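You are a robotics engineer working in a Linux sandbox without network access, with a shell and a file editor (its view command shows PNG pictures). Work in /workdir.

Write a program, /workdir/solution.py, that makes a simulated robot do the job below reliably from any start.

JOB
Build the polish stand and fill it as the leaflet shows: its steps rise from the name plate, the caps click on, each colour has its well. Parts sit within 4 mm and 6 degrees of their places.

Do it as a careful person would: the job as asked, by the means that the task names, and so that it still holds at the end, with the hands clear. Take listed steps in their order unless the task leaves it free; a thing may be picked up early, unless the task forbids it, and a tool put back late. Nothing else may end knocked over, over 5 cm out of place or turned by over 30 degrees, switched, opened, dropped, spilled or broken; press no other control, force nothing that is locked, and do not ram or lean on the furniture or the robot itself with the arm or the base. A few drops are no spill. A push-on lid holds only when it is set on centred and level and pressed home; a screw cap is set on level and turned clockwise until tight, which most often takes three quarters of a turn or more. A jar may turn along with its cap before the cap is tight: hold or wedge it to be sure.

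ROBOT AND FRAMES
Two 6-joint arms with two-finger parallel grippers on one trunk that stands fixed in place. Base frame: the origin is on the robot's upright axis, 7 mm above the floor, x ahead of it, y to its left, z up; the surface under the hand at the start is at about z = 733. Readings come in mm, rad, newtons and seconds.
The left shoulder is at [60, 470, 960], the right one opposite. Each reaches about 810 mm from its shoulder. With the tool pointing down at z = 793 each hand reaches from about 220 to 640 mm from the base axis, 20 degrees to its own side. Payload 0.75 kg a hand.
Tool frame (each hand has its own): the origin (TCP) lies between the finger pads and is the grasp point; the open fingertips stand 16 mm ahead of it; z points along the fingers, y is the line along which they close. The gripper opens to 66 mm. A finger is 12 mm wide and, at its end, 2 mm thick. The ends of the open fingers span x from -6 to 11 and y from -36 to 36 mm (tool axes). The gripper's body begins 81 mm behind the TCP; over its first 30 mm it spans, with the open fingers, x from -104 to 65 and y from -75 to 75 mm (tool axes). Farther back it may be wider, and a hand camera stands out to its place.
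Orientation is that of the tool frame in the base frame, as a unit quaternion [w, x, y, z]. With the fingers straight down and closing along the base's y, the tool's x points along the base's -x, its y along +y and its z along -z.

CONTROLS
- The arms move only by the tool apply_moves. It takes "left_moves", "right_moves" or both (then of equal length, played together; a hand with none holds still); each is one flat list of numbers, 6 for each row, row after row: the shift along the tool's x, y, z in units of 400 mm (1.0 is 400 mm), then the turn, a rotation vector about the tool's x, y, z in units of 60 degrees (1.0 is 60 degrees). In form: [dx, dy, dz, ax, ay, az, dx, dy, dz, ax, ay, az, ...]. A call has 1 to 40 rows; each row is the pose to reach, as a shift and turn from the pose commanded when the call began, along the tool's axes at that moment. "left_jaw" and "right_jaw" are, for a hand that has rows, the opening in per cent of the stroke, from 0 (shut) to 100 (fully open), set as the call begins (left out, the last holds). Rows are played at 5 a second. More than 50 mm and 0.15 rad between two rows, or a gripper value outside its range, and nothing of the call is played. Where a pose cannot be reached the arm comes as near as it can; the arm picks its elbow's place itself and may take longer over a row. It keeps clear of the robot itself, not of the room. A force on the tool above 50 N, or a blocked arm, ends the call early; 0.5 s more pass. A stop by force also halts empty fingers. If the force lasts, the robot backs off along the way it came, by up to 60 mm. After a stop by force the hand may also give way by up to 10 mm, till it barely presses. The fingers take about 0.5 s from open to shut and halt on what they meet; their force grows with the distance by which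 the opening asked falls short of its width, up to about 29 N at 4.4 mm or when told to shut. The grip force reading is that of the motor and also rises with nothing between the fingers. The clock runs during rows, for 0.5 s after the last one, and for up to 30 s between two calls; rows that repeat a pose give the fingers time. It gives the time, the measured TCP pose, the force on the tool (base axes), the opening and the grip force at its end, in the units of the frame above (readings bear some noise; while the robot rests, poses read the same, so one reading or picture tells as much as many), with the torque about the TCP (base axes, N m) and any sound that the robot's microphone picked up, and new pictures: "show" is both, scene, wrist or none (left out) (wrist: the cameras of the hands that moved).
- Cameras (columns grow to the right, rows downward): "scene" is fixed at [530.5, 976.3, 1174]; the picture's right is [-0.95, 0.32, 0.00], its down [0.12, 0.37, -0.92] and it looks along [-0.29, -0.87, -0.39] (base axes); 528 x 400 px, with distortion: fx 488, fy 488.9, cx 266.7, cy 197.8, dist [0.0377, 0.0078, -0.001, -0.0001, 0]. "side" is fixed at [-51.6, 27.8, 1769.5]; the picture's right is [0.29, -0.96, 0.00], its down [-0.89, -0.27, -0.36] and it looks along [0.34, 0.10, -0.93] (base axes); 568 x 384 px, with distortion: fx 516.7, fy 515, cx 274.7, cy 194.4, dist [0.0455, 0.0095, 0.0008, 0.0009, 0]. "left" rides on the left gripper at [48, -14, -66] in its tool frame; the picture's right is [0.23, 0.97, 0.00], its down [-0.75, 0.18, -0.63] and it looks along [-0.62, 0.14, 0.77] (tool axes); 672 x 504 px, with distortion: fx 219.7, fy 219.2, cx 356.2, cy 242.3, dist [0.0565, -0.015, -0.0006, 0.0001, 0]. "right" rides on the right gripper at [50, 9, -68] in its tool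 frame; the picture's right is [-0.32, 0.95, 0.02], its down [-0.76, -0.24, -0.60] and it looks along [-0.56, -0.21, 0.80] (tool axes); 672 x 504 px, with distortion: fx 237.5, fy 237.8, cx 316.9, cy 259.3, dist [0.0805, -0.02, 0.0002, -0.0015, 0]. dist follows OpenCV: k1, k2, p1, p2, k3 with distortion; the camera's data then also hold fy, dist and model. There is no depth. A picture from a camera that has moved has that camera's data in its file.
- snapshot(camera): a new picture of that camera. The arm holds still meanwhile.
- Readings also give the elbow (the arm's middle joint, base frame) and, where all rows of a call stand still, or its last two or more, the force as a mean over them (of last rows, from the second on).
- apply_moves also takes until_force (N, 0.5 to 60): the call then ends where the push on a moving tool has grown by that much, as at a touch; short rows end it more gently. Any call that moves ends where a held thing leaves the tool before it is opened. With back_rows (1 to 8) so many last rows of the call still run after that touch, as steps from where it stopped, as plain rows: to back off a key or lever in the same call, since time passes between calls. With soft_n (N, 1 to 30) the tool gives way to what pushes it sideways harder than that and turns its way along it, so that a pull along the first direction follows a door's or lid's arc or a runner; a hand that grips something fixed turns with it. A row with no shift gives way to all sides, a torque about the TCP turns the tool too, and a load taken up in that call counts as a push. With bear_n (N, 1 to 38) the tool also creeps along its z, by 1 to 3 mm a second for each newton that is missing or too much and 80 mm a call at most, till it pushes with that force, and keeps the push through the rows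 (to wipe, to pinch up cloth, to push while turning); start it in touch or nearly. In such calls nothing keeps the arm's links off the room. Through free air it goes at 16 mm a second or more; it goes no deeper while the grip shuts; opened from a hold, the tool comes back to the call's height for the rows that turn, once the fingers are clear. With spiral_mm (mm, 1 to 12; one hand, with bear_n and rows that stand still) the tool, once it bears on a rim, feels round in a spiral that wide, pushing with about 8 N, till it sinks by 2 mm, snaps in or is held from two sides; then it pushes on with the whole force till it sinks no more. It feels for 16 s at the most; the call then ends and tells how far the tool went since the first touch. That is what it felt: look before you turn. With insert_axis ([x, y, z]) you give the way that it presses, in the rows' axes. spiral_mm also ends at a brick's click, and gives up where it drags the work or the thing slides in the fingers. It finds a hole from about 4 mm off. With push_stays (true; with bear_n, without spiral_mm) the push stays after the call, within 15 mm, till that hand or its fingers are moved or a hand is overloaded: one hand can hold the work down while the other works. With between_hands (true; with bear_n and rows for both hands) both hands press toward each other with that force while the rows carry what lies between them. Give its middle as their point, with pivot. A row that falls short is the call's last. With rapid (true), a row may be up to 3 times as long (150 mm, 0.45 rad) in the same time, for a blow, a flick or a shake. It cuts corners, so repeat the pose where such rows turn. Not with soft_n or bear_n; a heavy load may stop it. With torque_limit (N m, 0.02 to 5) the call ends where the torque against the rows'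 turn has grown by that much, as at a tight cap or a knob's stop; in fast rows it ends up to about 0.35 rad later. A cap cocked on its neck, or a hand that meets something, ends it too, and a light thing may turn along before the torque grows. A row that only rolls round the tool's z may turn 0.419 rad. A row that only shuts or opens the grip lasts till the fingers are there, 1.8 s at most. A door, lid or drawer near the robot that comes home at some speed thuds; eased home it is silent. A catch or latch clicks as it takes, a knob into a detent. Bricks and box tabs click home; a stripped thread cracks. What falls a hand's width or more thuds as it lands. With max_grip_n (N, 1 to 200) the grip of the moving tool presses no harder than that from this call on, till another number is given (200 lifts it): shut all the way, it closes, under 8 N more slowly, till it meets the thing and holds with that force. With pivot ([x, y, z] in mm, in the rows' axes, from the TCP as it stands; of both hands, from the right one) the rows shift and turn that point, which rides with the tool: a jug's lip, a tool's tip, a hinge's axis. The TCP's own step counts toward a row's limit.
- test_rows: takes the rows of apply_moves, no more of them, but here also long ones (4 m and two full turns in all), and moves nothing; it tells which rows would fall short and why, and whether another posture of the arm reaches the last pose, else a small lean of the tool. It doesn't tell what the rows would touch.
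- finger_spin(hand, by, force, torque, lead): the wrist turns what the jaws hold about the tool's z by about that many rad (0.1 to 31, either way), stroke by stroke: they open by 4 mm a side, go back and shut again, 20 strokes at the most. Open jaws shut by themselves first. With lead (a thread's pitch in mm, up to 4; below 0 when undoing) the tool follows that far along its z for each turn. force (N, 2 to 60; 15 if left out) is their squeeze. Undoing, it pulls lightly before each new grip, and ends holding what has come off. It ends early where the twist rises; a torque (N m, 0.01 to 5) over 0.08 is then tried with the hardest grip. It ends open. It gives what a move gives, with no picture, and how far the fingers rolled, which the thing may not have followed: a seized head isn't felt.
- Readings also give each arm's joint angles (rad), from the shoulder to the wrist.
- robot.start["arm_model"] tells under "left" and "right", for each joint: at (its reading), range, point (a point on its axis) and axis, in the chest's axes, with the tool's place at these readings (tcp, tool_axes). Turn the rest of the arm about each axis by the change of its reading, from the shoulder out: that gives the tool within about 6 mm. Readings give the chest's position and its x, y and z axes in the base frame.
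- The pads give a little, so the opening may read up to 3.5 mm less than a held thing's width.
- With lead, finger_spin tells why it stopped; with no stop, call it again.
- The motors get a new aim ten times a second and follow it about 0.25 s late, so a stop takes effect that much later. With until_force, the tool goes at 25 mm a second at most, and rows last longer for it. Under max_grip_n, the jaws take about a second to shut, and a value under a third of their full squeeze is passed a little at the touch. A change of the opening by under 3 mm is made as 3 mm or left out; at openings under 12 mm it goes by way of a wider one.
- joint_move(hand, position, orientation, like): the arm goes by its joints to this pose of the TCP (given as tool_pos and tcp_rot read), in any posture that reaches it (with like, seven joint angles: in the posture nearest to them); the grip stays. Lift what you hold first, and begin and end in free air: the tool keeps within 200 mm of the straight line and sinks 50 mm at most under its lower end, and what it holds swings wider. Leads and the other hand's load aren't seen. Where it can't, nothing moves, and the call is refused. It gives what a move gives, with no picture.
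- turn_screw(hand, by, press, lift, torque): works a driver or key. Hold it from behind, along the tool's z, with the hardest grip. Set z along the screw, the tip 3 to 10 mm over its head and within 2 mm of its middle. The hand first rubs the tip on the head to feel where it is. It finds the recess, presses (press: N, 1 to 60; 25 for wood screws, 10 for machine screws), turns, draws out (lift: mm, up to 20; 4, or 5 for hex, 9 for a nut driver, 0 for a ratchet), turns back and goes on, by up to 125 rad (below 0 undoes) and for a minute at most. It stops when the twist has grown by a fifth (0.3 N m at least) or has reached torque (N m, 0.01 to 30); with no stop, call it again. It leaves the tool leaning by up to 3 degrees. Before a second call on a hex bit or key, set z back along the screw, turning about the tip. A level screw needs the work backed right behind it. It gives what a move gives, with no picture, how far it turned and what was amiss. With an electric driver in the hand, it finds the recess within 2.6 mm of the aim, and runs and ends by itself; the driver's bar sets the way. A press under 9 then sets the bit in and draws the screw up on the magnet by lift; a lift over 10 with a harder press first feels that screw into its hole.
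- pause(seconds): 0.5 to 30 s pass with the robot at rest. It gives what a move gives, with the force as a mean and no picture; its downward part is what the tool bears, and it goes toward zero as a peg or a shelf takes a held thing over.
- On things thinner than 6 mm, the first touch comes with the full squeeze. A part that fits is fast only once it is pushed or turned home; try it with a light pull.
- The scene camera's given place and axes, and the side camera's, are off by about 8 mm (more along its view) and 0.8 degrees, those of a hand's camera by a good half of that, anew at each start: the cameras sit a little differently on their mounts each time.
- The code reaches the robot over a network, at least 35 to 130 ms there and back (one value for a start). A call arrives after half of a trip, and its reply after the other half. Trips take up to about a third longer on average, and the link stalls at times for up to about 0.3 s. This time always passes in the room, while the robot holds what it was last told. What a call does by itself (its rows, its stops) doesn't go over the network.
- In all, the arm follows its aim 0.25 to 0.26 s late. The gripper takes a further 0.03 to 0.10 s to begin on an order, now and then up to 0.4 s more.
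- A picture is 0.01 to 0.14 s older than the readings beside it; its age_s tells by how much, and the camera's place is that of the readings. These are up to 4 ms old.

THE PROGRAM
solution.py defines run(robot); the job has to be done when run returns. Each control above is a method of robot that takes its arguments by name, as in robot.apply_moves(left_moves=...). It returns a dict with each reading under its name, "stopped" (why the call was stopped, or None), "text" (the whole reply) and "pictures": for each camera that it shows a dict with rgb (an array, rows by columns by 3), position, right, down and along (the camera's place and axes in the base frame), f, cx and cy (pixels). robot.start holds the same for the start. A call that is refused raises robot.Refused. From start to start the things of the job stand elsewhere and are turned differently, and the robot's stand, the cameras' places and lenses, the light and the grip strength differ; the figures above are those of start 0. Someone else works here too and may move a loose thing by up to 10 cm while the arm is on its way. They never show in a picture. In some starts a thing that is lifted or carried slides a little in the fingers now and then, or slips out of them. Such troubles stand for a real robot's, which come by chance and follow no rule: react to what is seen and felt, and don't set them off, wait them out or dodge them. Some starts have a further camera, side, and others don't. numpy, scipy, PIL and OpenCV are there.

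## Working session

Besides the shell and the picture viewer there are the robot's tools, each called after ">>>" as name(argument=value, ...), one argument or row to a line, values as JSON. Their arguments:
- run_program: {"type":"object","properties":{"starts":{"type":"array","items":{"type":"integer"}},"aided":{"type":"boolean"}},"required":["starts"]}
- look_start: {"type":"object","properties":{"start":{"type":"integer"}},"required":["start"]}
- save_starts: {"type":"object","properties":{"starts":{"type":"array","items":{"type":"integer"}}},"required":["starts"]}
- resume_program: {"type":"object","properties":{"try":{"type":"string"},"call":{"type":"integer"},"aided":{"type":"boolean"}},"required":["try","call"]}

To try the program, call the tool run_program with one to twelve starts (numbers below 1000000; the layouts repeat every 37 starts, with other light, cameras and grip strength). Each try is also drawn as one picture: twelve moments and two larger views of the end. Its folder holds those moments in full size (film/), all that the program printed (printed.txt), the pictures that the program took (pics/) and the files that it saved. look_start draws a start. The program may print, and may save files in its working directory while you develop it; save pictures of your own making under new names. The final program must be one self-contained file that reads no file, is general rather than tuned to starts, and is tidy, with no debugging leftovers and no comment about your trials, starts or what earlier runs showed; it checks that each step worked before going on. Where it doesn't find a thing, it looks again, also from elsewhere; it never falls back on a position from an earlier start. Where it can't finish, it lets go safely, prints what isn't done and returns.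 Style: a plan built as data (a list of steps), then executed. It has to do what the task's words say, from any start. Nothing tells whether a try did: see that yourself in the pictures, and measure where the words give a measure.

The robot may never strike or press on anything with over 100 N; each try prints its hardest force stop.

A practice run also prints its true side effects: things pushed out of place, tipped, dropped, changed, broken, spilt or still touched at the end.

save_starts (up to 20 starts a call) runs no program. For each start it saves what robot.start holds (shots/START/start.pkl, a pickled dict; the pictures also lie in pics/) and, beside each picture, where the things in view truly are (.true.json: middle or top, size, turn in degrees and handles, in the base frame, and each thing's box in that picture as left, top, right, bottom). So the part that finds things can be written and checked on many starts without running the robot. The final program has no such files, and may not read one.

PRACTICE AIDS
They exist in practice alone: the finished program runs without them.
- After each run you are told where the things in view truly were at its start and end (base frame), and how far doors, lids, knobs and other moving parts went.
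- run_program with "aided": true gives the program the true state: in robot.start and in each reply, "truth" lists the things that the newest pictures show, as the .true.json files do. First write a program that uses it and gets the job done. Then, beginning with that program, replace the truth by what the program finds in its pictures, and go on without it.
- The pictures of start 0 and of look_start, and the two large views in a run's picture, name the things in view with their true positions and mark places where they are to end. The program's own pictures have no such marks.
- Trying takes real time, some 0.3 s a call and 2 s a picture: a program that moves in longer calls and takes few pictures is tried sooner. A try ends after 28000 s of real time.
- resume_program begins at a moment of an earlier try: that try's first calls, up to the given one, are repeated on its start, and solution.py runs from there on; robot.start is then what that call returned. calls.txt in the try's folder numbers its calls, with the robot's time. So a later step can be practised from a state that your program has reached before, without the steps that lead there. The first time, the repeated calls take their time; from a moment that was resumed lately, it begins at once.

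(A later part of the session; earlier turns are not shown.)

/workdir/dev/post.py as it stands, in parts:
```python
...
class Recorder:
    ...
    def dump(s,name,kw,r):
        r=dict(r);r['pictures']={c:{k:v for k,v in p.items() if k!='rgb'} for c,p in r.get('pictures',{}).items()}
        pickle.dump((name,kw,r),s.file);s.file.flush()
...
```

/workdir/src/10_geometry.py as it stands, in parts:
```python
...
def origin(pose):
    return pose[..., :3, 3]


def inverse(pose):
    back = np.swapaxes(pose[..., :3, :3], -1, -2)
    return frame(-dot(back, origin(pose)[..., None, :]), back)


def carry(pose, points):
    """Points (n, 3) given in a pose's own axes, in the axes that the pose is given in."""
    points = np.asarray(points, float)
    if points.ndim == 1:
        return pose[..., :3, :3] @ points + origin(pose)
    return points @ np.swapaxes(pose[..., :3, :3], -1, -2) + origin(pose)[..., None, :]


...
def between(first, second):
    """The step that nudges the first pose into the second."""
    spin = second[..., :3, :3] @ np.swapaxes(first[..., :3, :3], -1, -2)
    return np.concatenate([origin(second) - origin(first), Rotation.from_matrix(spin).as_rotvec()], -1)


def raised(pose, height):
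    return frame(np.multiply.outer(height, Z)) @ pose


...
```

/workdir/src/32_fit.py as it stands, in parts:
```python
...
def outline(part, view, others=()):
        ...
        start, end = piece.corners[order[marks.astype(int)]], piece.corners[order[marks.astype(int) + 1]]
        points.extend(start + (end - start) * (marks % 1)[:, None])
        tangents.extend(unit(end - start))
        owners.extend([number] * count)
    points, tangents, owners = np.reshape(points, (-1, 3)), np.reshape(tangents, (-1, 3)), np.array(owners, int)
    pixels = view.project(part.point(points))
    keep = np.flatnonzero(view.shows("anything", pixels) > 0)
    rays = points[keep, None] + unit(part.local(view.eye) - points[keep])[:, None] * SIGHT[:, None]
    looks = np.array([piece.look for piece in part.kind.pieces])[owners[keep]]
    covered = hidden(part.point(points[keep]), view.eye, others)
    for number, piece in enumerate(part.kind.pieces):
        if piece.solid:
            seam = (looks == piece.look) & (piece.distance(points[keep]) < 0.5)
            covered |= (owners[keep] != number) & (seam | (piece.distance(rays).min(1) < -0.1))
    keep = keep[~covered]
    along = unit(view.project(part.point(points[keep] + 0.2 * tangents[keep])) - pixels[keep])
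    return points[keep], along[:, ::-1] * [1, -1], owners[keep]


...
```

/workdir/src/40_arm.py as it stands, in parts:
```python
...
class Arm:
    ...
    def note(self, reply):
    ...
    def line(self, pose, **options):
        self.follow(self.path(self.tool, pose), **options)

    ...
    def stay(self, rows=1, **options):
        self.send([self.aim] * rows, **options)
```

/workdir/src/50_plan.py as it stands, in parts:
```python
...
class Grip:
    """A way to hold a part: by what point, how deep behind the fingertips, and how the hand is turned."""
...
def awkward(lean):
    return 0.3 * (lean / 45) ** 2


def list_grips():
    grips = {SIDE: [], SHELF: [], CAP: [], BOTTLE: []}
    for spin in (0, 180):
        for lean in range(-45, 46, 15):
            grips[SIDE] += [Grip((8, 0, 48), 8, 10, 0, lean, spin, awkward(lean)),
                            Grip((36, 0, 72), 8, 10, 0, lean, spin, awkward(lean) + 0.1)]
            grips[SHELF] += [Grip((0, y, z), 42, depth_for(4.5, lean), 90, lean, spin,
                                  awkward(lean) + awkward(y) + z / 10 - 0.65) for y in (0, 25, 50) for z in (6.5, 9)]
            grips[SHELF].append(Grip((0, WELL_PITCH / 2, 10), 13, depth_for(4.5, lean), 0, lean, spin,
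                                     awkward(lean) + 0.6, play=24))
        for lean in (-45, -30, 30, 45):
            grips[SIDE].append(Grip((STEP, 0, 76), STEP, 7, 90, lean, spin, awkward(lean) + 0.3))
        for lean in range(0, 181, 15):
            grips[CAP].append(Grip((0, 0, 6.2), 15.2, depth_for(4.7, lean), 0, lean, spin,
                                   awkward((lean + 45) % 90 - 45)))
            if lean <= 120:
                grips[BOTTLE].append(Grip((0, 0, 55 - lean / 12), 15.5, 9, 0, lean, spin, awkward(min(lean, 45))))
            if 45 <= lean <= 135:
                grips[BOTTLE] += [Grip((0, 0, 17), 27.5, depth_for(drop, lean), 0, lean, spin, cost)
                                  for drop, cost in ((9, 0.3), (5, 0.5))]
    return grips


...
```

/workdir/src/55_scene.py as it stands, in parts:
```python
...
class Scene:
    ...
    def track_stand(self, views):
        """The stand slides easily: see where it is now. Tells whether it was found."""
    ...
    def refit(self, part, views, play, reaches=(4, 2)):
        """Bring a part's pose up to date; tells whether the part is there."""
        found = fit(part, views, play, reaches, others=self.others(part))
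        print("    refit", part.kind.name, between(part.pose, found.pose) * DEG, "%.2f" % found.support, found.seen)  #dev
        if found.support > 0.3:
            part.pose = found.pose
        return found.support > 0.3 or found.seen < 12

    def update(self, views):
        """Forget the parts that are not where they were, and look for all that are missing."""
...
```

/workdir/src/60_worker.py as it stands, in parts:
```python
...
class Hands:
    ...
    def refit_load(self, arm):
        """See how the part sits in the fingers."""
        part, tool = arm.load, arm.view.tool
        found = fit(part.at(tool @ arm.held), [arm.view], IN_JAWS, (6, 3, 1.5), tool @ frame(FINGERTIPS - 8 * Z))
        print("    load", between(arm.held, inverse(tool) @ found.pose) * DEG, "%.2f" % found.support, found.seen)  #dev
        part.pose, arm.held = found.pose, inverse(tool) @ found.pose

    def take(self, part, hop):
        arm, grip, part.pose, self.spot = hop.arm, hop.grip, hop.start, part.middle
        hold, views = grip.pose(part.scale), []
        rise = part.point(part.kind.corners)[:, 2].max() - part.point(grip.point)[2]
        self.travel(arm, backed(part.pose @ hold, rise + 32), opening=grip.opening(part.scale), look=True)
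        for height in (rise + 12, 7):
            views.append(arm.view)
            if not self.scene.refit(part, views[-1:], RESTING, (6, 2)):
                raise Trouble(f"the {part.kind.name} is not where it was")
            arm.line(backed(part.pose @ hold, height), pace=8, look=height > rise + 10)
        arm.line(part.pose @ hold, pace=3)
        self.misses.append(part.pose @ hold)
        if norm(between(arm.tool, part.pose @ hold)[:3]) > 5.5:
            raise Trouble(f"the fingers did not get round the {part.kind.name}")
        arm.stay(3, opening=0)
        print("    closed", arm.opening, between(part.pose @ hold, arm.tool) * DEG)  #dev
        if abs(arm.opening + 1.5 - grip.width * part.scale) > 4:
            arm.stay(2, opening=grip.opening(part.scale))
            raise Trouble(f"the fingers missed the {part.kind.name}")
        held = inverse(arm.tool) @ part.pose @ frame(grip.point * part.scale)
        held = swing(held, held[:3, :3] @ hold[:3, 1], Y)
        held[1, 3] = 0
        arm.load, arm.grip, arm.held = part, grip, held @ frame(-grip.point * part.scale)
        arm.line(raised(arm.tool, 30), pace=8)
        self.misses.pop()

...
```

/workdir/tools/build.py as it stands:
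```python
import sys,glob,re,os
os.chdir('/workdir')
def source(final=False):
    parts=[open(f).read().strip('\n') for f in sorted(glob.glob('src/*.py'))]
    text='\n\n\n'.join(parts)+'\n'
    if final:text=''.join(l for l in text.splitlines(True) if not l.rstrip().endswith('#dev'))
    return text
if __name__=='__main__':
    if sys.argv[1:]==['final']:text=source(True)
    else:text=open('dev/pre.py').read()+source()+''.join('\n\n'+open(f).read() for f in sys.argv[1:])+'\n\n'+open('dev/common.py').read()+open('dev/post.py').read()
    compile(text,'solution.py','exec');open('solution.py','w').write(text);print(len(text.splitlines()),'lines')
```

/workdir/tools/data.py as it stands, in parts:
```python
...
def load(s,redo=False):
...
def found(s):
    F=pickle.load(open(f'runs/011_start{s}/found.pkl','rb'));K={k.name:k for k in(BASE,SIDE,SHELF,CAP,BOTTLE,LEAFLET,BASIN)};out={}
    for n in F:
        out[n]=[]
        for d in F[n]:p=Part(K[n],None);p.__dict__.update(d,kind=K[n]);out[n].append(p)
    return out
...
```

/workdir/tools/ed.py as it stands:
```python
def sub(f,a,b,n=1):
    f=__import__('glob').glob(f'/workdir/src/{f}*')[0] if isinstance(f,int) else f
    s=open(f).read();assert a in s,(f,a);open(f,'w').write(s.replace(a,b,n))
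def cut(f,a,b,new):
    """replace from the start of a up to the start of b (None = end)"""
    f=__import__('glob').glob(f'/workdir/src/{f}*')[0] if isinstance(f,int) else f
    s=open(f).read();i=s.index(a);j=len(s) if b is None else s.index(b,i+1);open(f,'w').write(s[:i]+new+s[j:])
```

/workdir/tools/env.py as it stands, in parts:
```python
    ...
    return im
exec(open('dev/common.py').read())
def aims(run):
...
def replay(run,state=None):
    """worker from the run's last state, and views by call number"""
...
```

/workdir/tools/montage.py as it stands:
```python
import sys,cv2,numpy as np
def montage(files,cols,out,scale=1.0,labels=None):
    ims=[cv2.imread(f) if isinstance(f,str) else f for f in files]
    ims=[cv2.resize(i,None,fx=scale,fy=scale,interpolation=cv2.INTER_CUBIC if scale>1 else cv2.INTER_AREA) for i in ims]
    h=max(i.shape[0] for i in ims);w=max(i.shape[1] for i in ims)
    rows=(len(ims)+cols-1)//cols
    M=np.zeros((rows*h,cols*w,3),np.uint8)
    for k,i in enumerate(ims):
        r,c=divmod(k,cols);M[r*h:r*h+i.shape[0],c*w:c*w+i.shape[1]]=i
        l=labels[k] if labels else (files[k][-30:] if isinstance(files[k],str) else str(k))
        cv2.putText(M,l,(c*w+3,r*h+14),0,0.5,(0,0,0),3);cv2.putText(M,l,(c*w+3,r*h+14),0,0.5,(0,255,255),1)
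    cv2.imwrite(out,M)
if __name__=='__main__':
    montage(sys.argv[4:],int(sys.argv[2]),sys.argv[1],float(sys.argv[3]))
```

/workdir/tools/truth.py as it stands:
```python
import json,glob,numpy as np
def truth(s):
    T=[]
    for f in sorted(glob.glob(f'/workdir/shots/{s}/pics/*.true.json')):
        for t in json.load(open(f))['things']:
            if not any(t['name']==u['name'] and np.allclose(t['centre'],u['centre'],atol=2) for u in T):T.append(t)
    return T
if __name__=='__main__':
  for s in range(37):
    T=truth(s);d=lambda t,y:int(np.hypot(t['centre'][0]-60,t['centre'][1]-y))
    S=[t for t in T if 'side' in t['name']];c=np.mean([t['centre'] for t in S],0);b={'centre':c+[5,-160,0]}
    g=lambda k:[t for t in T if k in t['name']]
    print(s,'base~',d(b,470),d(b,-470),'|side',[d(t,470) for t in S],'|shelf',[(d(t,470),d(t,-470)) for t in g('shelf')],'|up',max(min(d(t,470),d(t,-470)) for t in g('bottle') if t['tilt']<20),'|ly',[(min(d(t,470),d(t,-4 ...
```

View /workdir/view/a.png

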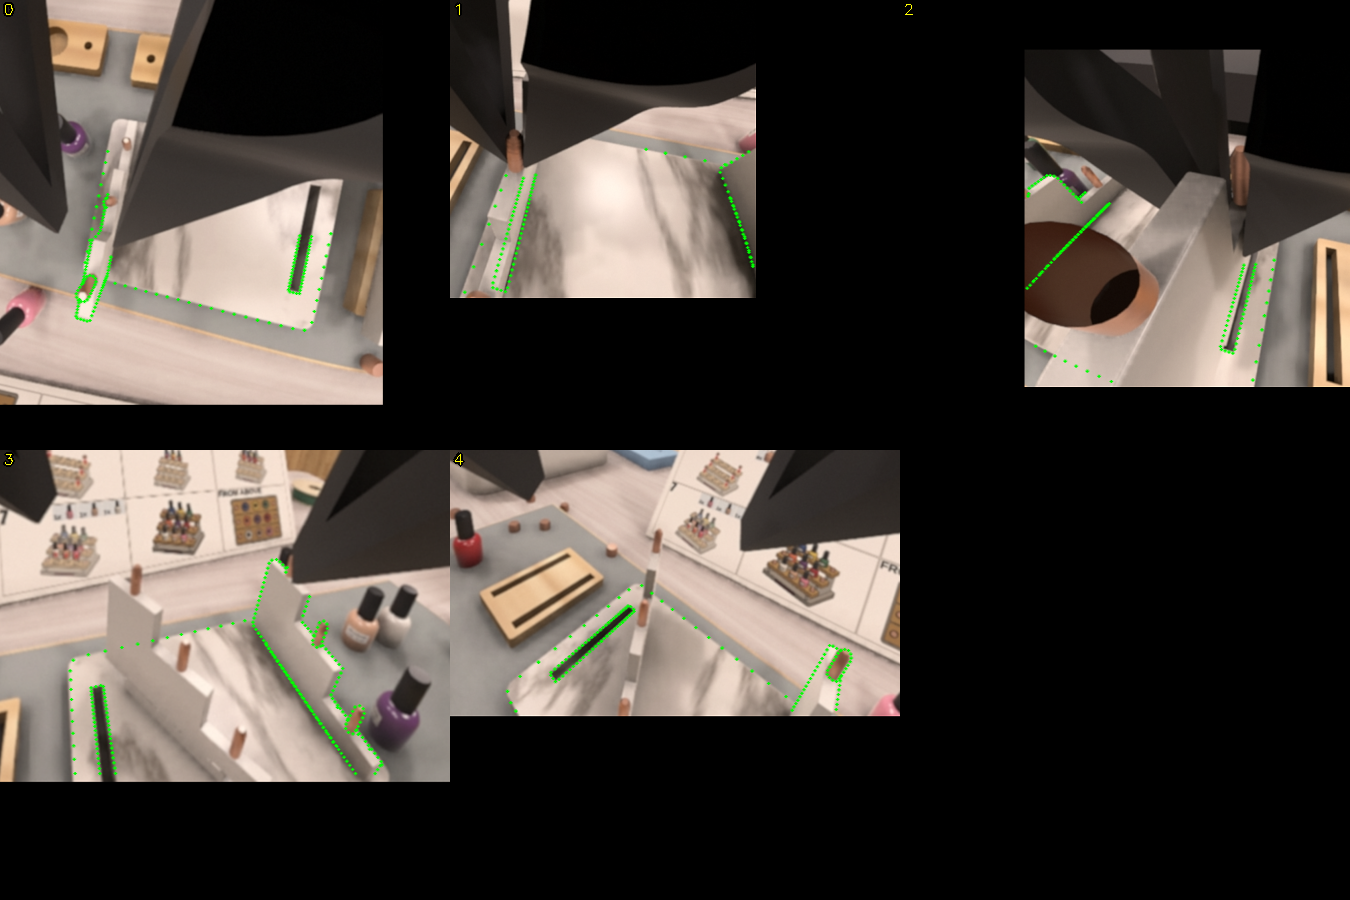

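```bash
cd /workdir && cat >> tools/env.py <<'E'
def in_hand(run,a,b,name):
    """true centre of the nearest such thing in tool axes, per call"""
    w,V,C=replay(run)
    for i in range(a,b+1):
        f,kw,r=C[i];arm=w.arms['right_moves' in kw];arm.note(dict(r,pictures={}))
        T=[t for t in r.get('truth',[]) if name in t['name']]
        if T:t=min(T,key=lambda t:norm(t['centre']-origin(arm.tool)));print(i,'P'*bool(r['pictures']),carry(inverse(arm.tool),t['centre']).round(1),'tilt',t['tilt'],'yaw',t['yaw'],'op',arm.opening,origin(arm.tool).round(1),arm.force)
E
./py - <<'E'
from env import *
in_hand('017_start6',62,87,'side');in_hand('017_start3',64,86,'side')
E
```

```text
62  [0.9 0.9 9.8] tilt 0 yaw 89.0 op 20.0 [422.9 341.1 803.8] [ 2.7 -0.7  4.7]
63  [0.9 1.8 2.3] tilt 0 yaw 89.0 op 20.0 [422.8 340.2 796.3] [ 2.6 -0.2  3.9]
64  [0.8 2.8 2.2] tilt 0 yaw 89.0 op 6.7 [422.7 340.2 796.2] [-4.2  2.7  3.3]
65  [0.8 2.7 2.4] tilt 1 yaw 89.0 op 6.7 [422.8 340.2 826.4] [ 0.6 -0.2 -9.9]
66 P [-6.  -1.7  1.6] tilt 1 yaw -91.0 op 6.7 [424.   85.3 835.6] [ 0.8 -2.2  3.1]
67 P [-5.3 -1.9  4.5] tilt 7 yaw -91.0 op 6.7 [422.6  88.  822.2] [-10.5  10.5   0.7]
68  [-5.8 -1.6  4.2] tilt 0 yaw -90.0 op 6.7 [424.5  87.3 813.6] [ 14.2 -15.6  -5.7]
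69  [-6.5 -1.9  4.8] tilt 1 yaw -91.0 op 6.7 [424.2  88.  805.2] [-0.2  0.1  3.9]
70  [-5.7 -2.   4.3] tilt 0 yaw -91.0 op 6.7 [424.4  87.9 801.6] [-1.4  1.6  6.5]
71  [-5.7 -2.2  4.3] tilt 0 yaw -91.0 op 6.7 [424.4  87.7 801.6] [ 7.5 -8.1 -1. ]
72 P [-5.3 -0.7  4.3] tilt 0 yaw -91.0 op 19.7 [424.   88.2 801.6] [-5.   4.3 -0.1]
73 P [-9.5 -0.7 91.9] tilt 0 yaw -91.0 op 19.7 [423.1  88.2 889.3] [ 1.1 -0.1 -7.1]
74 P [ 0.9  3.1 93.3] tilt 0 yaw 89.0 op 19.7 [421.3 295.7 887.4] [10.2 -5.2 -2.3]
75 P [ 1.6  3.7 73.1] tilt 0 yaw 89.0 op 19.7 [422.1 294.6 867.1] [ 1.6 -1.   4.8]
76  [1.2 2.6 9.9] tilt 0 yaw 89.0 op 19.7 [422.  295.4 804. ] [ 1.5 -0.5  4.8]
77  [0.2 3.4 1.9] tilt 0 yaw 89.0 op 19.7 [421.1 294.6 796. ] [ 0.4 -0.7  3.8]
78  [0.5 2.6 1.6] tilt 0 yaw 90.0 op 6.7 [421.5 295.4 795.7] [-2.7  1.3  4.7]
79  [0.4 2.5 2.3] tilt 0 yaw 89.0 op 6.7 [421.4 295.5 825.3] [ 0.  -0.3 -9.5]
80 P [-7.9 -2.1  1.2] tilt 1 yaw -91.0 op 6.7 [427.9 236.7 836.2] [ 1.6 -0.8  4.3]
81 P [-7.7 -2.4  2.1] tilt 2 yaw -92.0 op 6.7 [426.7 235.3 818.9] [-8.1  4.2  1. ]
82  [-7.  -2.   2.2] tilt 5 yaw -91.0 op 6.7 [423.  235.7 812.7] [-10.6   6.5   1.1]
83  [-6.9 -2.2  1.5] tilt 7 yaw -91.0 op 6.7 [423.9 235.6 805.1] [ 5.9 -3.1  7.6]
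84  [-7.6 -1.6  0.9] tilt 7 yaw -91.0 op 6.7 [426.6 235.2 804.6] [ 3.6 -0.4 17.5]
85  [-6.9 -1.5  0.8] tilt 7 yaw -91.0 op 6.7 [426.9 235.3 804.5] [-0.1 -1.3  0.2]
86 P [-6.9 -2.5  0.8] tilt 7 yaw -91.0 op 19.7 [426.9 235.3 804.5] [ 0.1  0.7 -1.5]
87 P [-2.8 -2.3 94. ] tilt 7 yaw -91.0 op 19.7 [427.  234.9 897.8] [ 1.6 -1.  -7. ]
64  [-2.2 -2.2  1. ] tilt 0 yaw 92.0 op 19.6 [416.6 225.2 812. ] [ 2.2 -0.8  4.2]
65  [ 1.1 -2.4 -5. ] tilt 0 yaw 92.0 op 19.6 [416.4 225.3 805.2] [ 2.  -1.   4.7]
66  [ 1.2 -2.4 -5. ] tilt 0 yaw 92.0 op 6.7 [416.5 225.3 805.1] [ 4.3 -1.4  5.7]
67  [ 0.8 -2.4 -4.3] tilt 1 yaw 91.0 op 6.7 [416.5 225.3 834.8] [ 1.9 -1.  -7.7]
68 P [-1.4  1.2  6.9] tilt 5 yaw -88.0 op 6.7 [423.8 -36.8 843.7] [ 0.3 -2.9  3.3]
69 P [-1.   1.3  6.1] tilt 2 yaw -88.0 op 6.7 [422.3 -36.8 831.6] [ 11.7 -23.8  -6.8]
70  [-1.2  1.2  7. ] tilt 3 yaw -88.0 op 6.7 [423.7 -38.8 832.4] [-5.  11.2  4.5]
71  [-0.9  1.7  5.4] tilt 0 yaw -88.0 op 6.7 [426.4 -39.3 829.8] [  5.3 -12.   11. ]
72  [-1.2  1.   6.3] tilt 1 yaw -88.0 op 6.7 [425.1 -38.  839.8] [ 1.8 -4.7 -7.8]
73 P [-0.8  2.   5.8] tilt 2 yaw -88.0 op 6.7 [423.2 -36.1 834.2] [-6.9 13.2  1.7]
74  [-0.5  1.3  6.5] tilt 1 yaw -88.0 op 6.7 [421.3 -36.8 827.4] [-3.4  7.1  2.7]
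75  [-0.5  0.9  6.3] tilt 1 yaw -88.0 op 6.7 [422.4 -38.2 821.2] [-3.7  9.3  2.2]
76  [-0.2  0.9  6.1] tilt 1 yaw -88.0 op 6.7 [422.4 -38.2 818.9] [-1.5  2.2  7.8]
77  [-0.3  0.9  6. ] tilt 1 yaw -88.0 op 6.7 [422.5 -38.2 818.9] [  4.6 -10.1  -1.8]
78 P [-0.9  0.9  6.8] tilt 0 yaw -88.0 op 19.6 [422.5 -38.2 818.9] [  5.  -11.4  -2.1]
79 P [-50.7   1.8  70.1] tilt 0 yaw -88.0 op 19.6 [422.2 -37.  899.4] [ 1.2 -2.  -7.3]
80 P [13.7  2.  91.7] tilt 0 yaw 92.0 op 19.6 [406.1 178.1 901.9] [ 10.7 -10.   -4.2]
81 P [12.9  1.1 70.7] tilt 0 yaw 92.0 op 19.6 [406.7 177.6 880.8] [ 1.  -1.1  4.1]
82  [12.   1.   4.9] tilt 0 yaw 92.0 op 19.6 [407.  177.6 814.9] [ 0.8 -1.2  4.2]
83  [12.1  1.6 -2.4] tilt 0 yaw 92.0 op 19.6 [406.9 178.2 807.6] [ 0.9 -1.4  4.1]
84  [12.1  1.7 -2.4] tilt 0 yaw 92.0 op 6.7 [406.9 178.3 807.6] [ 1.9 -0.8  4.2]
85  [10.6  1.5 16.3] tilt 3 yaw 92.0 op 6.7 [407.4 178.1 838.4] [ 0.7  0.1 -8.5]
86 P [ 9.5 -1.2 19. ] tilt 6 yaw -88.0 op 5.9 [431.6 115.4 847.9] [ 1.5 -1.3  3.9]
```

```bash
cd /workdir && ./py - <<'E'
from ed import *
sub(32,"""    looks = np.array([piece.look for piece in part.kind.pieces])[owners[keep]]
    covered""","""    looks = np.array([piece.look for piece in part.kind.pieces])[owners[keep]]
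    covered""")
sub(32,"seam = (looks == piece.look) &","seam = (looks == (piece.look or \"plain\")) &")
sub(50,"""[Grip((8, 0, 48), 8, 10, 0, lean, spin, awkward(lean)),""","""[Grip((8, 0, 48), 8, 10, 0, lean, spin, awkward(lean) + spin / 400),""")
sub(60,"arm.stay(3, opening=0)","arm.stay(3, opening=0, look=True)")
sub(60,"""        arm.line(raised(arm.tool, 30), pace=8)""","""        rec(arm, "took", part, arm.held)  #dev
        arm.line(raised(arm.tool, 30), pace=8)""")
sub(60,"""        part.pose, arm.held = found.pose, inverse(tool) @ found.pose
""","""        part.pose, arm.held = found.pose, inverse(tool) @ found.pose
        rec(arm, "load", found, arm.held)  #dev
""")
sub(60,"""        part.pose = found.pose
        return found.support > 0.3
""","""        part.pose = found.pose
        rec(arm, "left", found, expected)  #dev
        return found.support > 0.3
""")
sub(55,"""        print("    refit", part""","""        if len(views) == 1 or found.support < 0.5 and found.seen or norm(between(part.pose, found.pose)[:3]) > 2: print("    refit", part""")
open('dev/common.py','a').write('''def rec(arm,what,part,pose):
    with open('events.pkl','ab') as f:pickle.dump((arm.robot.n,arm.name,what,part.kind.name,part.scale,part.pose,pose,part.support,part.seen),f)
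''')
open('tools/env.py','a').write('''def events(run):
    f=open(f'runs/{run}/events.pkl','rb');E=[]
    while 1:
        try:E.append(pickle.load(f))
        except Exception:return E
''')
E
./py - <<'E'
from env import *
w,V,C=replay('017_start3');S=w.scene
for i in (86,106,126): S.track_stand([V[i]])
E
python tools/build.py
```

```text
    stand [-0.3   0.23  0.06 -0.06  0.1  -0.2 ] 0.20 88
    stand [ 4.86 -6.64 -5.4   0.02  0.43 -0.19] 0.35 88
    stand [-0.44  0.02 -1.    0.03  0.09  0.06] 0.38 123
    stand [-0.21  2.49 -3.78 -0.26 -0.02  0.58] 0.36 129
    stand [-0.68 -0.22 -0.91 -0.01  0.08  0.03] 0.34 115
    stand [-0.87 -0.69 -4.93  0.24 -0.11  0.03] 0.33 124
1905 lines
```

>>> run_program(
  starts=[0,1,3,4,7,10,11,14,15,16],
  aided=true,
)

```text
start 0: the program ran to its end; ended at 1193 s after 478 calls; force stops 7, the hardest at 61 N; side effects: craft ream tipped; craft ream on the floor; craft ream was pushed out of place; wash tub was pushed out of place; stand board was pushed out of place; picture: runs/018_start0/film.png
truly, at the start (base frame, mm): stepped side middle [349.0, 341.0, 797.0], turned 90.0 degrees; stepped side middle [350.0, 295.0, 797.0], turned 90.0 degrees; bamboo shelf middle [217.0, 368.0, 750.0], turned -88.0 degrees; gel polish bottle middle [309.0, 18.0, 776.0], turned 141.0 degrees; gel polish bottle middle [280.0, -31.0, 776.0], turned 91.0 degrees; gel polish bottle middle [433.0, -57.0, 776.0], turned -52.0 degrees; bamboo shelf middle [232.0, 142.0, 750.0], turned 93.0 degrees; gel polish bottle middle [451.0, -231.0, 747.0], turned -178.0 degrees; gel polish bottle middle [373.0, -146.0, 776.0], turned 99.0 degrees; gel polish bottle middle [307.0, -138.0, 776.0], turned 28.0 degrees; bamboo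 shelf middle [229.0, -65.0, 750.0], turned 89.0 degrees; gel polish bottle middle [449.0, 25.0, 776.0], turned 80.0 degrees; gel polish bottle middle [379.0, 14.0, 776.0], turned -2.0 degrees; gel polish bottle middle [337.0, -31.0, 776.0], turned 145.0 degrees; peg cap middle [417.0, 541.0, 740.0], turned -80.0 degrees; peg cap middle [470.0, 418.0, 740.0], turned -35.0 degrees
truly, at the end (base frame, mm): stepped side middle [430.0, 177.0, 800.0], turned -102.0 degrees; stepped side middle [399.0, 27.0, 800.0], turned -102.0 degrees; bamboo shelf middle [458.0, 93.0, 839.0], turned -102.0 degrees; gel polish bottle middle [347.0, -32.0, 776.0], turned 128.0 degrees; gel polish bottle middle [308.0, -73.0, 776.0], turned 79.0 degrees; gel polish bottle middle [452.0, -133.0, 776.0], turned -64.0 degrees; bamboo shelf middle [371.0, 111.0, 782.0], turned -102.0 degrees; gel polish bottle middle [389.0, -144.0, 776.0], turned 21.0 degrees; gel polish bottle middle [374.0, -206.0, 776.0], turned 87.0 degrees; gel polish bottle middle [312.0, -184.0, 776.0], turned 16.0 degrees; bamboo shelf middle [414.0, 102.0, 811.0], turned 78.0 degrees; gel polish bottle middle [486.0, -56.0, 776.0], turned 67.0 degrees; gel polish bottle middle [415.0, -51.0, 776.0], turned -15.0 degrees; gel polish bottle middle [364.0, -86.0, 776.0], turned 133.0 degrees; peg cap middle [356.0, 36.0, 795.0], turned 160.0 degrees; peg cap middle [387.0, 186.0, 795.0], turned 116.0 degrees
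10 troubles; not done: find the parts cpu 45 mem 224

start 1: the program ran to its end; ended at 1162 s after 485 calls; force stops 0; side effects: none; picture: runs/018_start1/film.png
truly, at the start (base frame, mm): stepped side middle [482.0, 308.0, 806.0], turned 97.0 degrees; stepped side middle [491.0, 244.0, 806.0], turned 94.0 degrees; bamboo shelf middle [315.0, 409.0, 758.0], turned -6.0 degrees; gel polish bottle middle [507.0, -53.0, 785.0], turned 149.0 degrees; gel polish bottle middle [440.0, -235.0, 776.0], turned -25.0 degrees; gel polish bottle middle [603.0, 105.0, 785.0], turned 132.0 degrees; bamboo shelf middle [343.0, 119.0, 758.0], turned 102.0 degrees; gel polish bottle middle [462.0, -83.0, 785.0], turned 66.0 degrees; gel polish bottle middle [582.0, -263.0, 755.0], turned 16.0 degrees; gel polish bottle middle [621.0, -24.0, 785.0], turned -86.0 degrees; bamboo shelf middle [395.0, -114.0, 758.0], turned 95.0 degrees; gel polish bottle middle [612.0, -86.0, 785.0], turned -117.0 degrees; gel polish bottle middle [506.0, -235.0, 776.0], turned -26.0 degrees; gel polish bottle middle [437.0, -31.0, 785.0], turned 124.0 degrees; peg cap middle [495.0, 353.0, 758.0], turned 66.0 degrees; peg cap middle [522.0, 494.0, 748.0], turned -71.0 degrees
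truly, at the end (base frame, mm): stepped side middle [493.0, 204.0, 809.0], turned -84.0 degrees; stepped side middle [510.0, 52.0, 809.0], turned -84.0 degrees; bamboo shelf middle [457.0, 123.0, 791.0], turned 96.0 degrees; gel polish bottle middle [453.0, 165.0, 821.0], turned -137.0 degrees; gel polish bottle middle [457.0, 123.0, 821.0], turned -49.0 degrees; gel polish bottle middle [461.0, 82.0, 821.0], turned 123.0 degrees; bamboo shelf middle [501.0, 127.0, 819.0], turned -84.0 degrees; gel polish bottle middle [497.0, 169.0, 850.0], turned 96.0 degrees; gel polish bottle middle [502.0, 128.0, 850.0], turned 178.0 degrees; gel polish bottle middle [506.0, 86.0, 850.0], turned -80.0 degrees; bamboo shelf middle [545.0, 133.0, 848.0], turned 96.0 degrees; gel polish bottle middle [540.0, 175.0, 879.0], turned -168.0 degrees; gel polish bottle middle [545.0, 132.0, 879.0], turned -47.0 degrees; gel polish bottle middle [549.0, 92.0, 879.0], turned -176.0 degrees; peg cap middle [467.0, 47.0, 804.0], turned 28.0 degrees; peg cap middle [510.0, 52.0, 833.0], turned 168.0 degrees
3 troubles; ALL DONE cpu 38 mem 224

start 3: the program ran to its end; ended at 1434 s after 567 calls; force stops 0; side effects: none; picture: runs/018_start3/film.png
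truly, at the start (base frame, mm): stepped side middle [418.0, 223.0, 810.0], turned 92.0 degrees; stepped side middle [419.0, 177.0, 810.0], turned 92.0 degrees; bamboo shelf middle [298.0, 240.0, 762.0], turned 84.0 degrees; gel polish bottle middle [455.0, -178.0, 789.0], turned 124.0 degrees; gel polish bottle middle [460.0, -138.0, 789.0], turned -150.0 degrees; gel polish bottle middle [547.0, -102.0, 779.0], turned 126.0 degrees; bamboo shelf middle [295.0, 36.0, 762.0], turned 91.0 degrees; gel polish bottle middle [339.0, -303.0, 779.0], turned -111.0 degrees; gel polish bottle middle [384.0, -91.0, 789.0], turned 132.0 degrees; gel polish bottle middle [508.0, 112.0, 789.0], turned -165.0 degrees; bamboo shelf middle [296.0, -177.0, 762.0], turned 92.0 degrees; gel polish bottle middle [411.0, -247.0, 789.0], turned -41.0 degrees; gel polish bottle middle [446.0, -305.0, 779.0], turned 11.0 degrees; gel polish bottle middle [347.0, -192.0, 789.0], turned 71.0 degrees; peg cap middle [529.0, 347.0, 752.0], turned -105.0 degrees; peg cap middle [393.0, 424.0, 752.0], turned 12.0 degrees
truly, at the end (base frame, mm): stepped side middle [417.0, 116.0, 813.0], turned -88.0 degrees; stepped side middle [422.0, -37.0, 813.0], turned -88.0 degrees; bamboo shelf middle [463.0, 40.0, 852.0], turned -88.0 degrees; gel polish bottle middle [455.0, -178.0, 789.0], turned 124.0 degrees; gel polish bottle middle [460.0, -138.0, 789.0], turned -150.0 degrees; gel polish bottle middle [547.0, -102.0, 779.0], turned 126.0 degrees; bamboo shelf middle [375.0, 38.0, 795.0], turned 92.0 degrees; gel polish bottle middle [418.0, 81.0, 854.0], turned 162.0 degrees; gel polish bottle middle [420.0, 39.0, 854.0], turned 80.0 degrees; gel polish bottle middle [298.0, 176.0, 789.0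], turned 34.0 degrees; bamboo shelf middle [420.0, 39.0, 823.0], turned -88.0 degrees; gel polish bottle middle [462.0, 83.0, 883.0], turned 33.0 degrees; gel polish bottle middle [463.0, 40.0, 883.0], turned -15.0 degrees; gel polish bottle middle [464.0, -2.0, 883.0], turned 116.0 degrees; peg cap middle [461.0, 117.0, 865.0], turned 125.0 degrees; peg cap middle [466.0, -36.0, 865.0], turned -121.0 degrees
11 troubles; not done: put in the right bottle of the middle shelf cpu 48 mem 224

start 4: the program ran to its end; ended at 1195 s after 427 calls; force stops 2, the hardest at 56 N; side effects: none; picture: runs/018_start4/film.png
truly, at the start (base frame, mm): stepped side middle [459.0, 106.0, 805.0], turned 96.0 degrees; stepped side middle [464.0, 60.0, 805.0], turned 96.0 degrees; bamboo shelf middle [297.0, 171.0, 757.0], turned -60.0 degrees; gel polish bottle middle [507.0, -299.0, 784.0], turned -170.0 degrees; gel polish bottle middle [526.0, -448.0, 774.0], turned 25.0 degrees; gel polish bottle middle [626.0, -137.0, 753.0], turned 92.0 degrees; bamboo shelf middle [332.0, -55.0, 757.0], turned 94.0 degrees; gel polish bottle middle [435.0, -269.0, 784.0], turned -172.0 degrees; gel polish bottle middle [481.0, -246.0, 784.0], turned 39.0 degrees; gel polish bottle middle [564.0, -330.0, 784.0], turned -58.0 degrees; bamboo shelf middle [380.0, -301.0, 757.0], turned 106.0 degrees; gel polish bottle middle [626.0, -408.0, 774.0], turned -101.0 degrees; gel polish bottle middle [632.0, -209.0, 754.0], turned -81.0 degrees; gel polish bottle middle [556.0, -244.0, 784.0], turned 134.0 degrees; peg cap middle [338.0, 187.0, 756.0], turned 145.0 degrees; peg cap middle [499.0, 293.0, 747.0], turned -175.0 degrees
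truly, at the end (base frame, mm): stepped side middle [382.0, -217.0, 808.0], turned -136.0 degrees; stepped side middle [494.0, -110.0, 808.0], turned -136.0 degrees; bamboo shelf middle [294.0, 171.0, 757.0], turned -59.0 degrees; gel polish bottle middle [506.0, -298.0, 784.0], turned -170.0 degrees; gel polish bottle middle [526.0, -448.0, 774.0], turned 25.0 degrees; gel polish bottle middle [490.0, -360.0, 784.0], turned -151.0 degrees; bamboo shelf middle [418.0, -107.0, 772.0], turned 88.0 degrees; gel polish bottle middle [425.0, -292.0, 784.0], turned -172.0 degrees; gel polish bottle middle [481.0, -251.0, 784.0], turned 43.0 degrees; gel polish bottle middle [564.0, -328.0, 784.0], turned -57.0 degrees; bamboo shelf middle [423.0, -73.0, 786.0], turned 94.0 degrees; gel polish bottle middle [626.0, -408.0, 774.0], turned -101.0 degrees; gel polish bottle middle [341.0, -224.0, 784.0], turned 146.0 degrees; gel polish bottle middle [556.0, -242.0, 784.0], turned 134.0 degrees; peg cap middle [334.0, 188.0, 756.0], turned 145.0 degrees; peg cap middle [499.0, 293.0, 747.0], turned -175.0 degrees
10 troubles; not done: fit the bottom shelf cpu 60 mem 225

start 7: the program ran to its end; ended at 636 s after 266 calls; force stops 1, the hardest at 77 N; side effects: ps shelf0 is still touched; picture: runs/018_start7/film.png
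truly, at the start (base frame, mm): stepped side middle [557.0, 314.0, 807.0], turned 84.0 degrees; stepped side middle [552.0, 267.0, 807.0], turned 84.0 degrees; bamboo shelf middle [425.0, 359.0, 757.0], turned 84.0 degrees; gel polish bottle middle [626.0, 18.0, 785.0], turned 6.0 degrees; gel polish bottle middle [470.0, -273.0, 755.0], turned 174.0 degrees; gel polish bottle middle [571.0, -83.0, 785.0], turned -49.0 degrees; bamboo shelf middle [405.0, 154.0, 757.0], turned 80.0 degrees; gel polish bottle middle [594.0, -201.0, 785.0], turned -134.0 degrees; gel polish bottle middle [546.0, -29.0, 785.0], turned 89.0 degrees; gel polish bottle middle [456.0, -43.0, 785.0], turned 72.0 degrees; bamboo shelf middle [378.0, -63.0, 757.0], turned 83.0 degrees; gel polish bottle middle [676.0, 95.0, 762.0], turned -49.0 degrees; gel polish bottle middle [459.0, -95.0, 785.0], turned -160.0 degrees; gel polish bottle middle [510.0, -67.0, 785.0], turned 172.0 degrees; peg cap middle [497.0, 437.0, 757.0], turned 161.0 degrees; peg cap middle [444.0, 522.0, 747.0], turned 175.0 degrees
truly, at the end (base frame, mm): stepped side middle [525.0, 231.0, 810.0], turned -94.0 degrees; stepped side middle [514.0, 73.0, 810.0], turned -94.0 degrees; bamboo shelf middle [410.0, 382.0, 788.0], turned 84.0 degrees; gel polish bottle middle [571.0, 416.0, 785.0], turned 1.0 degrees; gel polish bottle middle [550.0, -174.0, 764.0], turned -165.0 degrees; gel polish bottle middle [558.0, -58.0, 785.0], turned -49.0 degrees; bamboo shelf middle [474.0, 154.0, 791.0], turned 86.0 degrees; gel polish bottle middle [584.0, -176.0, 785.0], turned -133.0 degrees; gel polish bottle middle [532.0, -4.0, 785.0], turned 89.0 degrees; gel polish bottle middle [443.0, -19.0, 785.0], turned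 72.0 degrees; bamboo shelf middle [365.0, -39.0, 757.0], turned 83.0 degrees; gel polish bottle middle [555.0, 459.0, 785.0], turned -83.0 degrees; gel polish bottle middle [450.0, -62.0, 785.0], turned -160.0 degrees; gel polish bottle middle [497.0, -43.0, 785.0], turned 173.0 degrees; peg cap middle [480.0, 461.0, 757.0], turned 161.0 degrees; peg cap middle [444.0, 522.0, 747.0], turned 175.0 degrees
CRASH    ~~~~~~^^^^^^^^^^^^
  File "solution.py", line 1701, in take_stock
    self.free_hands()
    ~~~~~~~~~~~~~~~^^
  File "solution.py", line 1638, in free_hands
    poses, costs = map(np.array, zip(*self.scene.rests(part)))
    ^^^^^^^^^^^^
ValueError: not enough values to unpack (expected 2, got 0)

5 troubles; ALL DONE cpu 32 mem 225

start 10: the program ran to its end; ended at 1464 s after 610 calls; force stops 1, the hardest at 50 N; side effects: none; picture: runs/018_start10/film.png
truly, at the start (base frame, mm): stepped side middle [516.0, 189.0, 804.0], turned 85.0 degrees; stepped side middle [511.0, 144.0, 804.0], turned 85.0 degrees; bamboo shelf middle [389.0, 334.0, 758.0], turned 105.0 degrees; gel polish bottle middle [633.0, -62.0, 754.0], turned 89.0 degrees; gel polish bottle middle [502.0, -341.0, 775.0], turned -129.0 degrees; gel polish bottle middle [424.0, -131.0, 784.0], turned -139.0 degrees; bamboo shelf middle [374.0, 32.0, 758.0], turned 92.0 degrees; gel polish bottle middle [499.0, -164.0, 784.0], turned 128.0 degrees; gel polish bottle middle [425.0, -324.0, 775.0], turned -34.0 degrees; gel polish bottle middle [465.0, -205.0, 784.0], turned 86.0 degrees; bamboo shelf middle [369.0, -176.0, 758.0], turned 84.0 degrees; gel polish bottle middle [645.0, 96.0, 755.0], turned -93.0 degrees; gel polish bottle middle [554.0,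 -337.0, 775.0], turned 30.0 degrees; gel polish bottle middle [617.0, -196.0, 754.0], turned 81.0 degrees; peg cap middle [621.0, 380.0, 748.0], turned -109.0 degrees; peg cap middle [583.0, 309.0, 757.0], turned 82.0 degrees
truly, at the end (base frame, mm): stepped side middle [503.0, 87.0, 807.0], turned -95.0 degrees; stepped side middle [491.0, -63.0, 807.0], turned -95.0 degrees; bamboo shelf middle [540.0, 8.0, 846.0], turned -94.0 degrees; gel polish bottle middle [435.0, -258.0, 784.0], turned 2.0 degrees; gel polish bottle middle [502.0, -341.0, 775.0], turned -129.0 degrees; gel polish bottle middle [424.0, -131.0, 784.0], turned -139.0 degrees; bamboo shelf middle [454.0, 15.0, 790.0], turned -94.0 degrees; gel polish bottle middle [499.0, -164.0, 784.0], turned 128.0 degrees; gel polish bottle middle [425.0, -324.0, 775.0], turned -34.0 degrees; gel polish bottle middle [465.0, -205.0, 784.0], turned 86.0 degrees; bamboo shelf middle [497.0, 12.0, 818.0], turned -94.0 degrees; gel polish bottle middle [505.0, 268.0, 784.0], turned 116.0 degrees; gel polish bottle middle [554.0, -337.0, 775.0], turned 30.0 degrees; gel polish bottle middle [423.0, -179.0, 784.0], turned 92.0 degrees; peg cap middle [503.0, 87.0, 831.0], turned -127.0 degrees; peg cap middle [448.0, -59.0, 803.0], turned 106.0 degrees
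13 troubles; not done: click on the right cap of the top shelf cpu 51 mem 224

start 11: the program ran to its end; ended at 1480 s after 598 calls; force stops 0; side effects: none; picture: runs/018_start11/film.png
truly, at the start (base frame, mm): stepped side middle [450.0, 276.0, 798.0], turned 89.0 degrees; stepped side middle [449.0, 231.0, 798.0], turned 89.0 degrees; bamboo shelf middle [333.0, 300.0, 751.0], turned 80.0 degrees; gel polish bottle middle [518.0, -189.0, 777.0], turned 30.0 degrees; gel polish bottle middle [320.0, -242.0, 768.0], turned 119.0 degrees; gel polish bottle middle [596.0, 52.0, 747.0], turned 81.0 degrees; bamboo shelf middle [331.0, 89.0, 751.0], turned 88.0 degrees; gel polish bottle middle [566.0, 172.0, 768.0], turned -151.0 degrees; gel polish bottle middle [445.0, -125.0, 777.0], turned 172.0 degrees; gel polish bottle middle [511.0, -54.0, 777.0], turned -49.0 degrees; bamboo shelf middle [319.0, -118.0, 751.0], turned 88.0 degrees; gel polish bottle middle [367.0, -94.0, 777.0], turned -165.0 degrees; gel polish bottle middle [396.0, -37.0, 777.0], turned -51.0 degrees; gel polish bottle middle [382.0, -273.0, 768.0], turned 54.0 degrees; peg cap middle [351.0, 426.0, 741.0], turned 20.0 degrees; peg cap middle [306.0, 465.0, 741.0], turned 143.0 degrees
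truly, at the end (base frame, mm): stepped side middle [446.0, 186.0, 801.0], turned -93.0 degrees; stepped side middle [437.0, 35.0, 801.0], turned -93.0 degrees; bamboo shelf middle [441.0, 110.0, 811.0], turned 87.0 degrees; gel polish bottle middle [400.0, 155.0, 813.0], turned 88.0 degrees; gel polish bottle middle [398.0, 113.0, 813.0], turned 31.0 degrees; gel polish bottle middle [331.0, 256.0, 777.0], turned -91.0 degrees; bamboo shelf middle [398.0, 112.0, 783.0], turned -93.0 degrees; gel polish bottle middle [444.0, 151.0, 842.0], turned -124.0 degrees; gel polish bottle middle [441.0, 109.0, 842.0], turned -114.0 degrees; gel polish bottle middle [439.0, 69.0, 842.0], turned -58.0 degrees; bamboo shelf middle [484.0, 108.0, 840.0], turned 87.0 degrees; gel polish bottle middle [486.0, 149.0, 870.0], turned 177.0 degrees; gel polish bottle middle [484.0, 108.0, 870.0], turned 10.0 degrees; gel polish bottle middle [482.0, 67.0, 870.0], turned 15.0 degrees; peg cap middle [480.0, 32.0, 853.0], turned 99.0 degrees; peg cap middle [437.0, 35.0, 824.0], turned -85.0 degrees
9 troubles; not done: put in the right bottle of the bottom shelf cpu 53 mem 224

start 14: the program ran to its end; ended at 727 s after 260 calls; force stops 0; side effects: none; picture: runs/018_start14/film.png
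truly, at the start (base frame, mm): stepped side middle [524.0, 185.0, 802.0], turned 87.0 degrees; stepped side middle [522.0, 140.0, 802.0], turned 87.0 degrees; bamboo shelf middle [400.0, 264.0, 754.0], turned 77.0 degrees; gel polish bottle middle [596.0, -161.0, 781.0], turned -104.0 degrees; gel polish bottle middle [431.0, -348.0, 771.0], turned 10.0 degrees; gel polish bottle middle [455.0, -184.0, 781.0], turned 88.0 degrees; bamboo shelf middle [383.0, 10.0, 754.0], turned 87.0 degrees; gel polish bottle middle [454.0, -119.0, 781.0], turned -51.0 degrees; gel polish bottle middle [498.0, -361.0, 771.0], turned -142.0 degrees; gel polish bottle middle [656.0, 47.0, 752.0], turned -87.0 degrees; bamboo shelf middle [382.0, -186.0, 754.0], turned 91.0 degrees; gel polish bottle middle [641.0, -72.0, 751.0], turned -7.0 degrees; gel polish bottle middle [618.0, -274.0, 771.0], turned -80.0 degrees; gel polish bottle middle [497.0, -142.0, 781.0], turned 35.0 degrees; peg cap middle [617.0, 242.0, 754.0], turned -179.0 degrees; peg cap middle [578.0, 286.0, 754.0], turned 78.0 degrees
truly, at the end (base frame, mm): stepped side middle [516.0, 80.0, 804.0], turned -93.0 degrees; stepped side middle [508.0, -72.0, 804.0], turned -93.0 degrees; bamboo shelf middle [467.0, 245.0, 754.0], turned -3.0 degrees; gel polish bottle middle [522.0, -235.0, 781.0], turned -156.0 degrees; gel polish bottle middle [431.0, -348.0, 771.0], turned 10.0 degrees; gel polish bottle middle [455.0, -184.0, 781.0], turned 88.0 degrees; bamboo shelf middle [395.0, 9.0, 754.0], turned 87.0 degrees; gel polish bottle middle [454.0, -119.0, 781.0], turned -51.0 degrees; gel polish bottle middle [498.0, -361.0, 771.0], turned -142.0 degrees; gel polish bottle middle [656.0, 47.0, 752.0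], turned -87.0 degrees; bamboo shelf middle [382.0, -186.0, 754.0], turned 91.0 degrees; gel polish bottle middle [641.0, -72.0, 751.0], turned -7.0 degrees; gel polish bottle middle [618.0, -274.0, 771.0], turned -80.0 degrees; gel polish bottle middle [498.0, -142.0, 781.0], turned 35.0 degrees; peg cap middle [617.0, 242.0, 754.0], turned -179.0 degrees; peg cap middle [578.0, 286.0, 754.0], turned 78.0 degrees
6 troubles; not done: fit the bottom shelf cpu 35 mem 277

start 15: the program ran to its end; ended at 1166 s after 496 calls; force stops 0; side effects: none; picture: runs/018_start15/film.png
truly, at the start (base frame, mm): stepped side middle [488.0, 226.0, 809.0], turned 87.0 degrees; stepped side middle [485.0, 179.0, 809.0], turned 87.0 degrees; bamboo shelf middle [363.0, 271.0, 761.0], turned 93.0 degrees; gel polish bottle middle [394.0, -268.0, 788.0], turned 90.0 degrees; gel polish bottle middle [474.0, -152.0, 788.0], turned -60.0 degrees; gel polish bottle middle [605.0, 80.0, 779.0], turned -8.0 degrees; bamboo shelf middle [354.0, 42.0, 761.0], turned 86.0 degrees; gel polish bottle middle [596.0, -75.0, 779.0], turned 142.0 degrees; gel polish bottle middle [645.0, 151.0, 758.0], turned -94.0 degrees; gel polish bottle middle [618.0, -135.0, 758.0], turned -95.0 degrees; bamboo shelf middle [296.0, -161.0, 759.0], turned 88.0 degrees; gel polish bottle middle [554.0, -185.0, 788.0], turned 14.0 degrees; gel polish bottle middle [399.0, -152.0, 788.0], turned 165.0 degrees; gel polish bottle middle [472.0, -283.0, 788.0], turned 172.0 degrees; peg cap middle [482.0, 433.0, 751.0], turned 83.0 degrees; peg cap middle [380.0, 433.0, 751.0], turned 72.0 degrees
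truly, at the end (base frame, mm): stepped side middle [469.0, -36.0, 812.0], turned -94.0 degrees; stepped side middle [480.0, 119.0, 812.0], turned -94.0 degrees; bamboo shelf middle [431.0, 45.0, 794.0], turned -94.0 degrees; gel polish bottle middle [434.0, 88.0, 825.0], turned 55.0 degrees; gel polish bottle middle [431.0, 46.0, 825.0], turned -23.0 degrees; gel polish bottle middle [427.0, 3.0, 825.0], turned -104.0 degrees; bamboo shelf middle [474.0, 41.0, 823.0], turned 86.0 degrees; gel polish bottle middle [477.0, 83.0, 854.0], turned 125.0 degrees; gel polish bottle middle [474.0, 42.0, 854.0], turned 172.0 degrees; gel polish bottle middle [472.0, -1.0, 854.0], turned 179.0 degrees; bamboo shelf middle [519.0, 38.0, 852.0], turned 86.0 degrees; gel polish bottle middle [522.0, 81.0, 884.0], turned -2.0 degrees; gel polish bottle middle [518.0, 39.0, 884.0], turned -92.0 degrees; gel polish bottle middle [516.0, -4.0, 884.0], turned -111.0 degrees; peg cap middle [436.0, 122.0, 808.0], turned -2.0 degrees; peg cap middle [469.0, -36.0, 837.0], turned -35.0 degrees
2 troubles; ALL DONE cpu 43 mem 225

start 16: the program ran to its end; ended at 1408 s after 588 calls; force stops 0; side effects: wash tub was pushed out of place; picture: runs/018_start16/film.png
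truly, at the start (base frame, mm): stepped side middle [467.0, 209.0, 806.0], turned 94.0 degrees; stepped side middle [487.0, 143.0, 806.0], turned 94.0 degrees; bamboo shelf middle [302.0, 307.0, 758.0], turned -79.0 degrees; gel polish bottle middle [588.0, -200.0, 785.0], turned -64.0 degrees; gel polish bottle middle [438.0, -354.0, 775.0], turned -104.0 degrees; gel polish bottle middle [587.0, -122.0, 785.0], turned -127.0 degrees; bamboo shelf middle [352.0, 20.0, 758.0], turned 95.0 degrees; gel polish bottle middle [551.0, -174.0, 785.0], turned 138.0 degrees; gel polish bottle middle [411.0, -190.0, 785.0], turned 44.0 degrees; gel polish bottle middle [424.0, -282.0, 785.0], turned -175.0 degrees; bamboo shelf middle [363.0, -204.0, 758.0], turned 94.0 degrees; gel polish bottle middle [480.0, -197.0, 785.0], turned 173.0 degrees; gel polish bottle middle [536.0, -257.0, 785.0], turned -15.0 degrees; gel polish bottle middle [406.0, -134.0, 785.0], turned 177.0 degrees; peg cap middle [483.0, 297.0, 757.0], turned -167.0 degrees; peg cap middle [557.0, 420.0, 747.0], turned 119.0 degrees
truly, at the end (base frame, mm): stepped side middle [484.0, -53.0, 809.0], turned -85.0 degrees; stepped side middle [471.0, 102.0, 809.0], turned -85.0 degrees; bamboo shelf middle [478.0, 24.0, 820.0], turned 95.0 degrees; gel polish bottle middle [371.0, -107.0, 785.0], turned -60.0 degrees; gel polish bottle middle [438.0, -354.0, 775.0], turned -104.0 degrees; gel polish bottle middle [361.0, -28.0, 785.0], turned -153.0 degrees; bamboo shelf middle [433.0, 20.0, 791.0], turned 95.0 degrees; gel polish bottle middle [551.0, -174.0, 785.0], turned 138.0 degrees; gel polish bottle middle [376.0, -211.0, 785.0], turned 13.0 degrees; gel polish bottle middle [424.0, -281.0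, 785.0], turned -175.0 degrees; bamboo shelf middle [523.0, 28.0, 849.0], turned 95.0 degrees; gel polish bottle middle [480.0, -196.0, 785.0], turned 173.0 degrees; gel polish bottle middle [536.0, -257.0, 785.0], turned -15.0 degrees; gel polish bottle middle [432.0, -147.0, 785.0], turned -24.0 degrees; peg cap middle [484.0, -53.0, 833.0], turned 122.0 degrees; peg cap middle [550.0, 399.0, 747.0], turned 152.0 degrees
6 troubles; not done: put on the left cap of the top shelf cpu 57 mem 225
```

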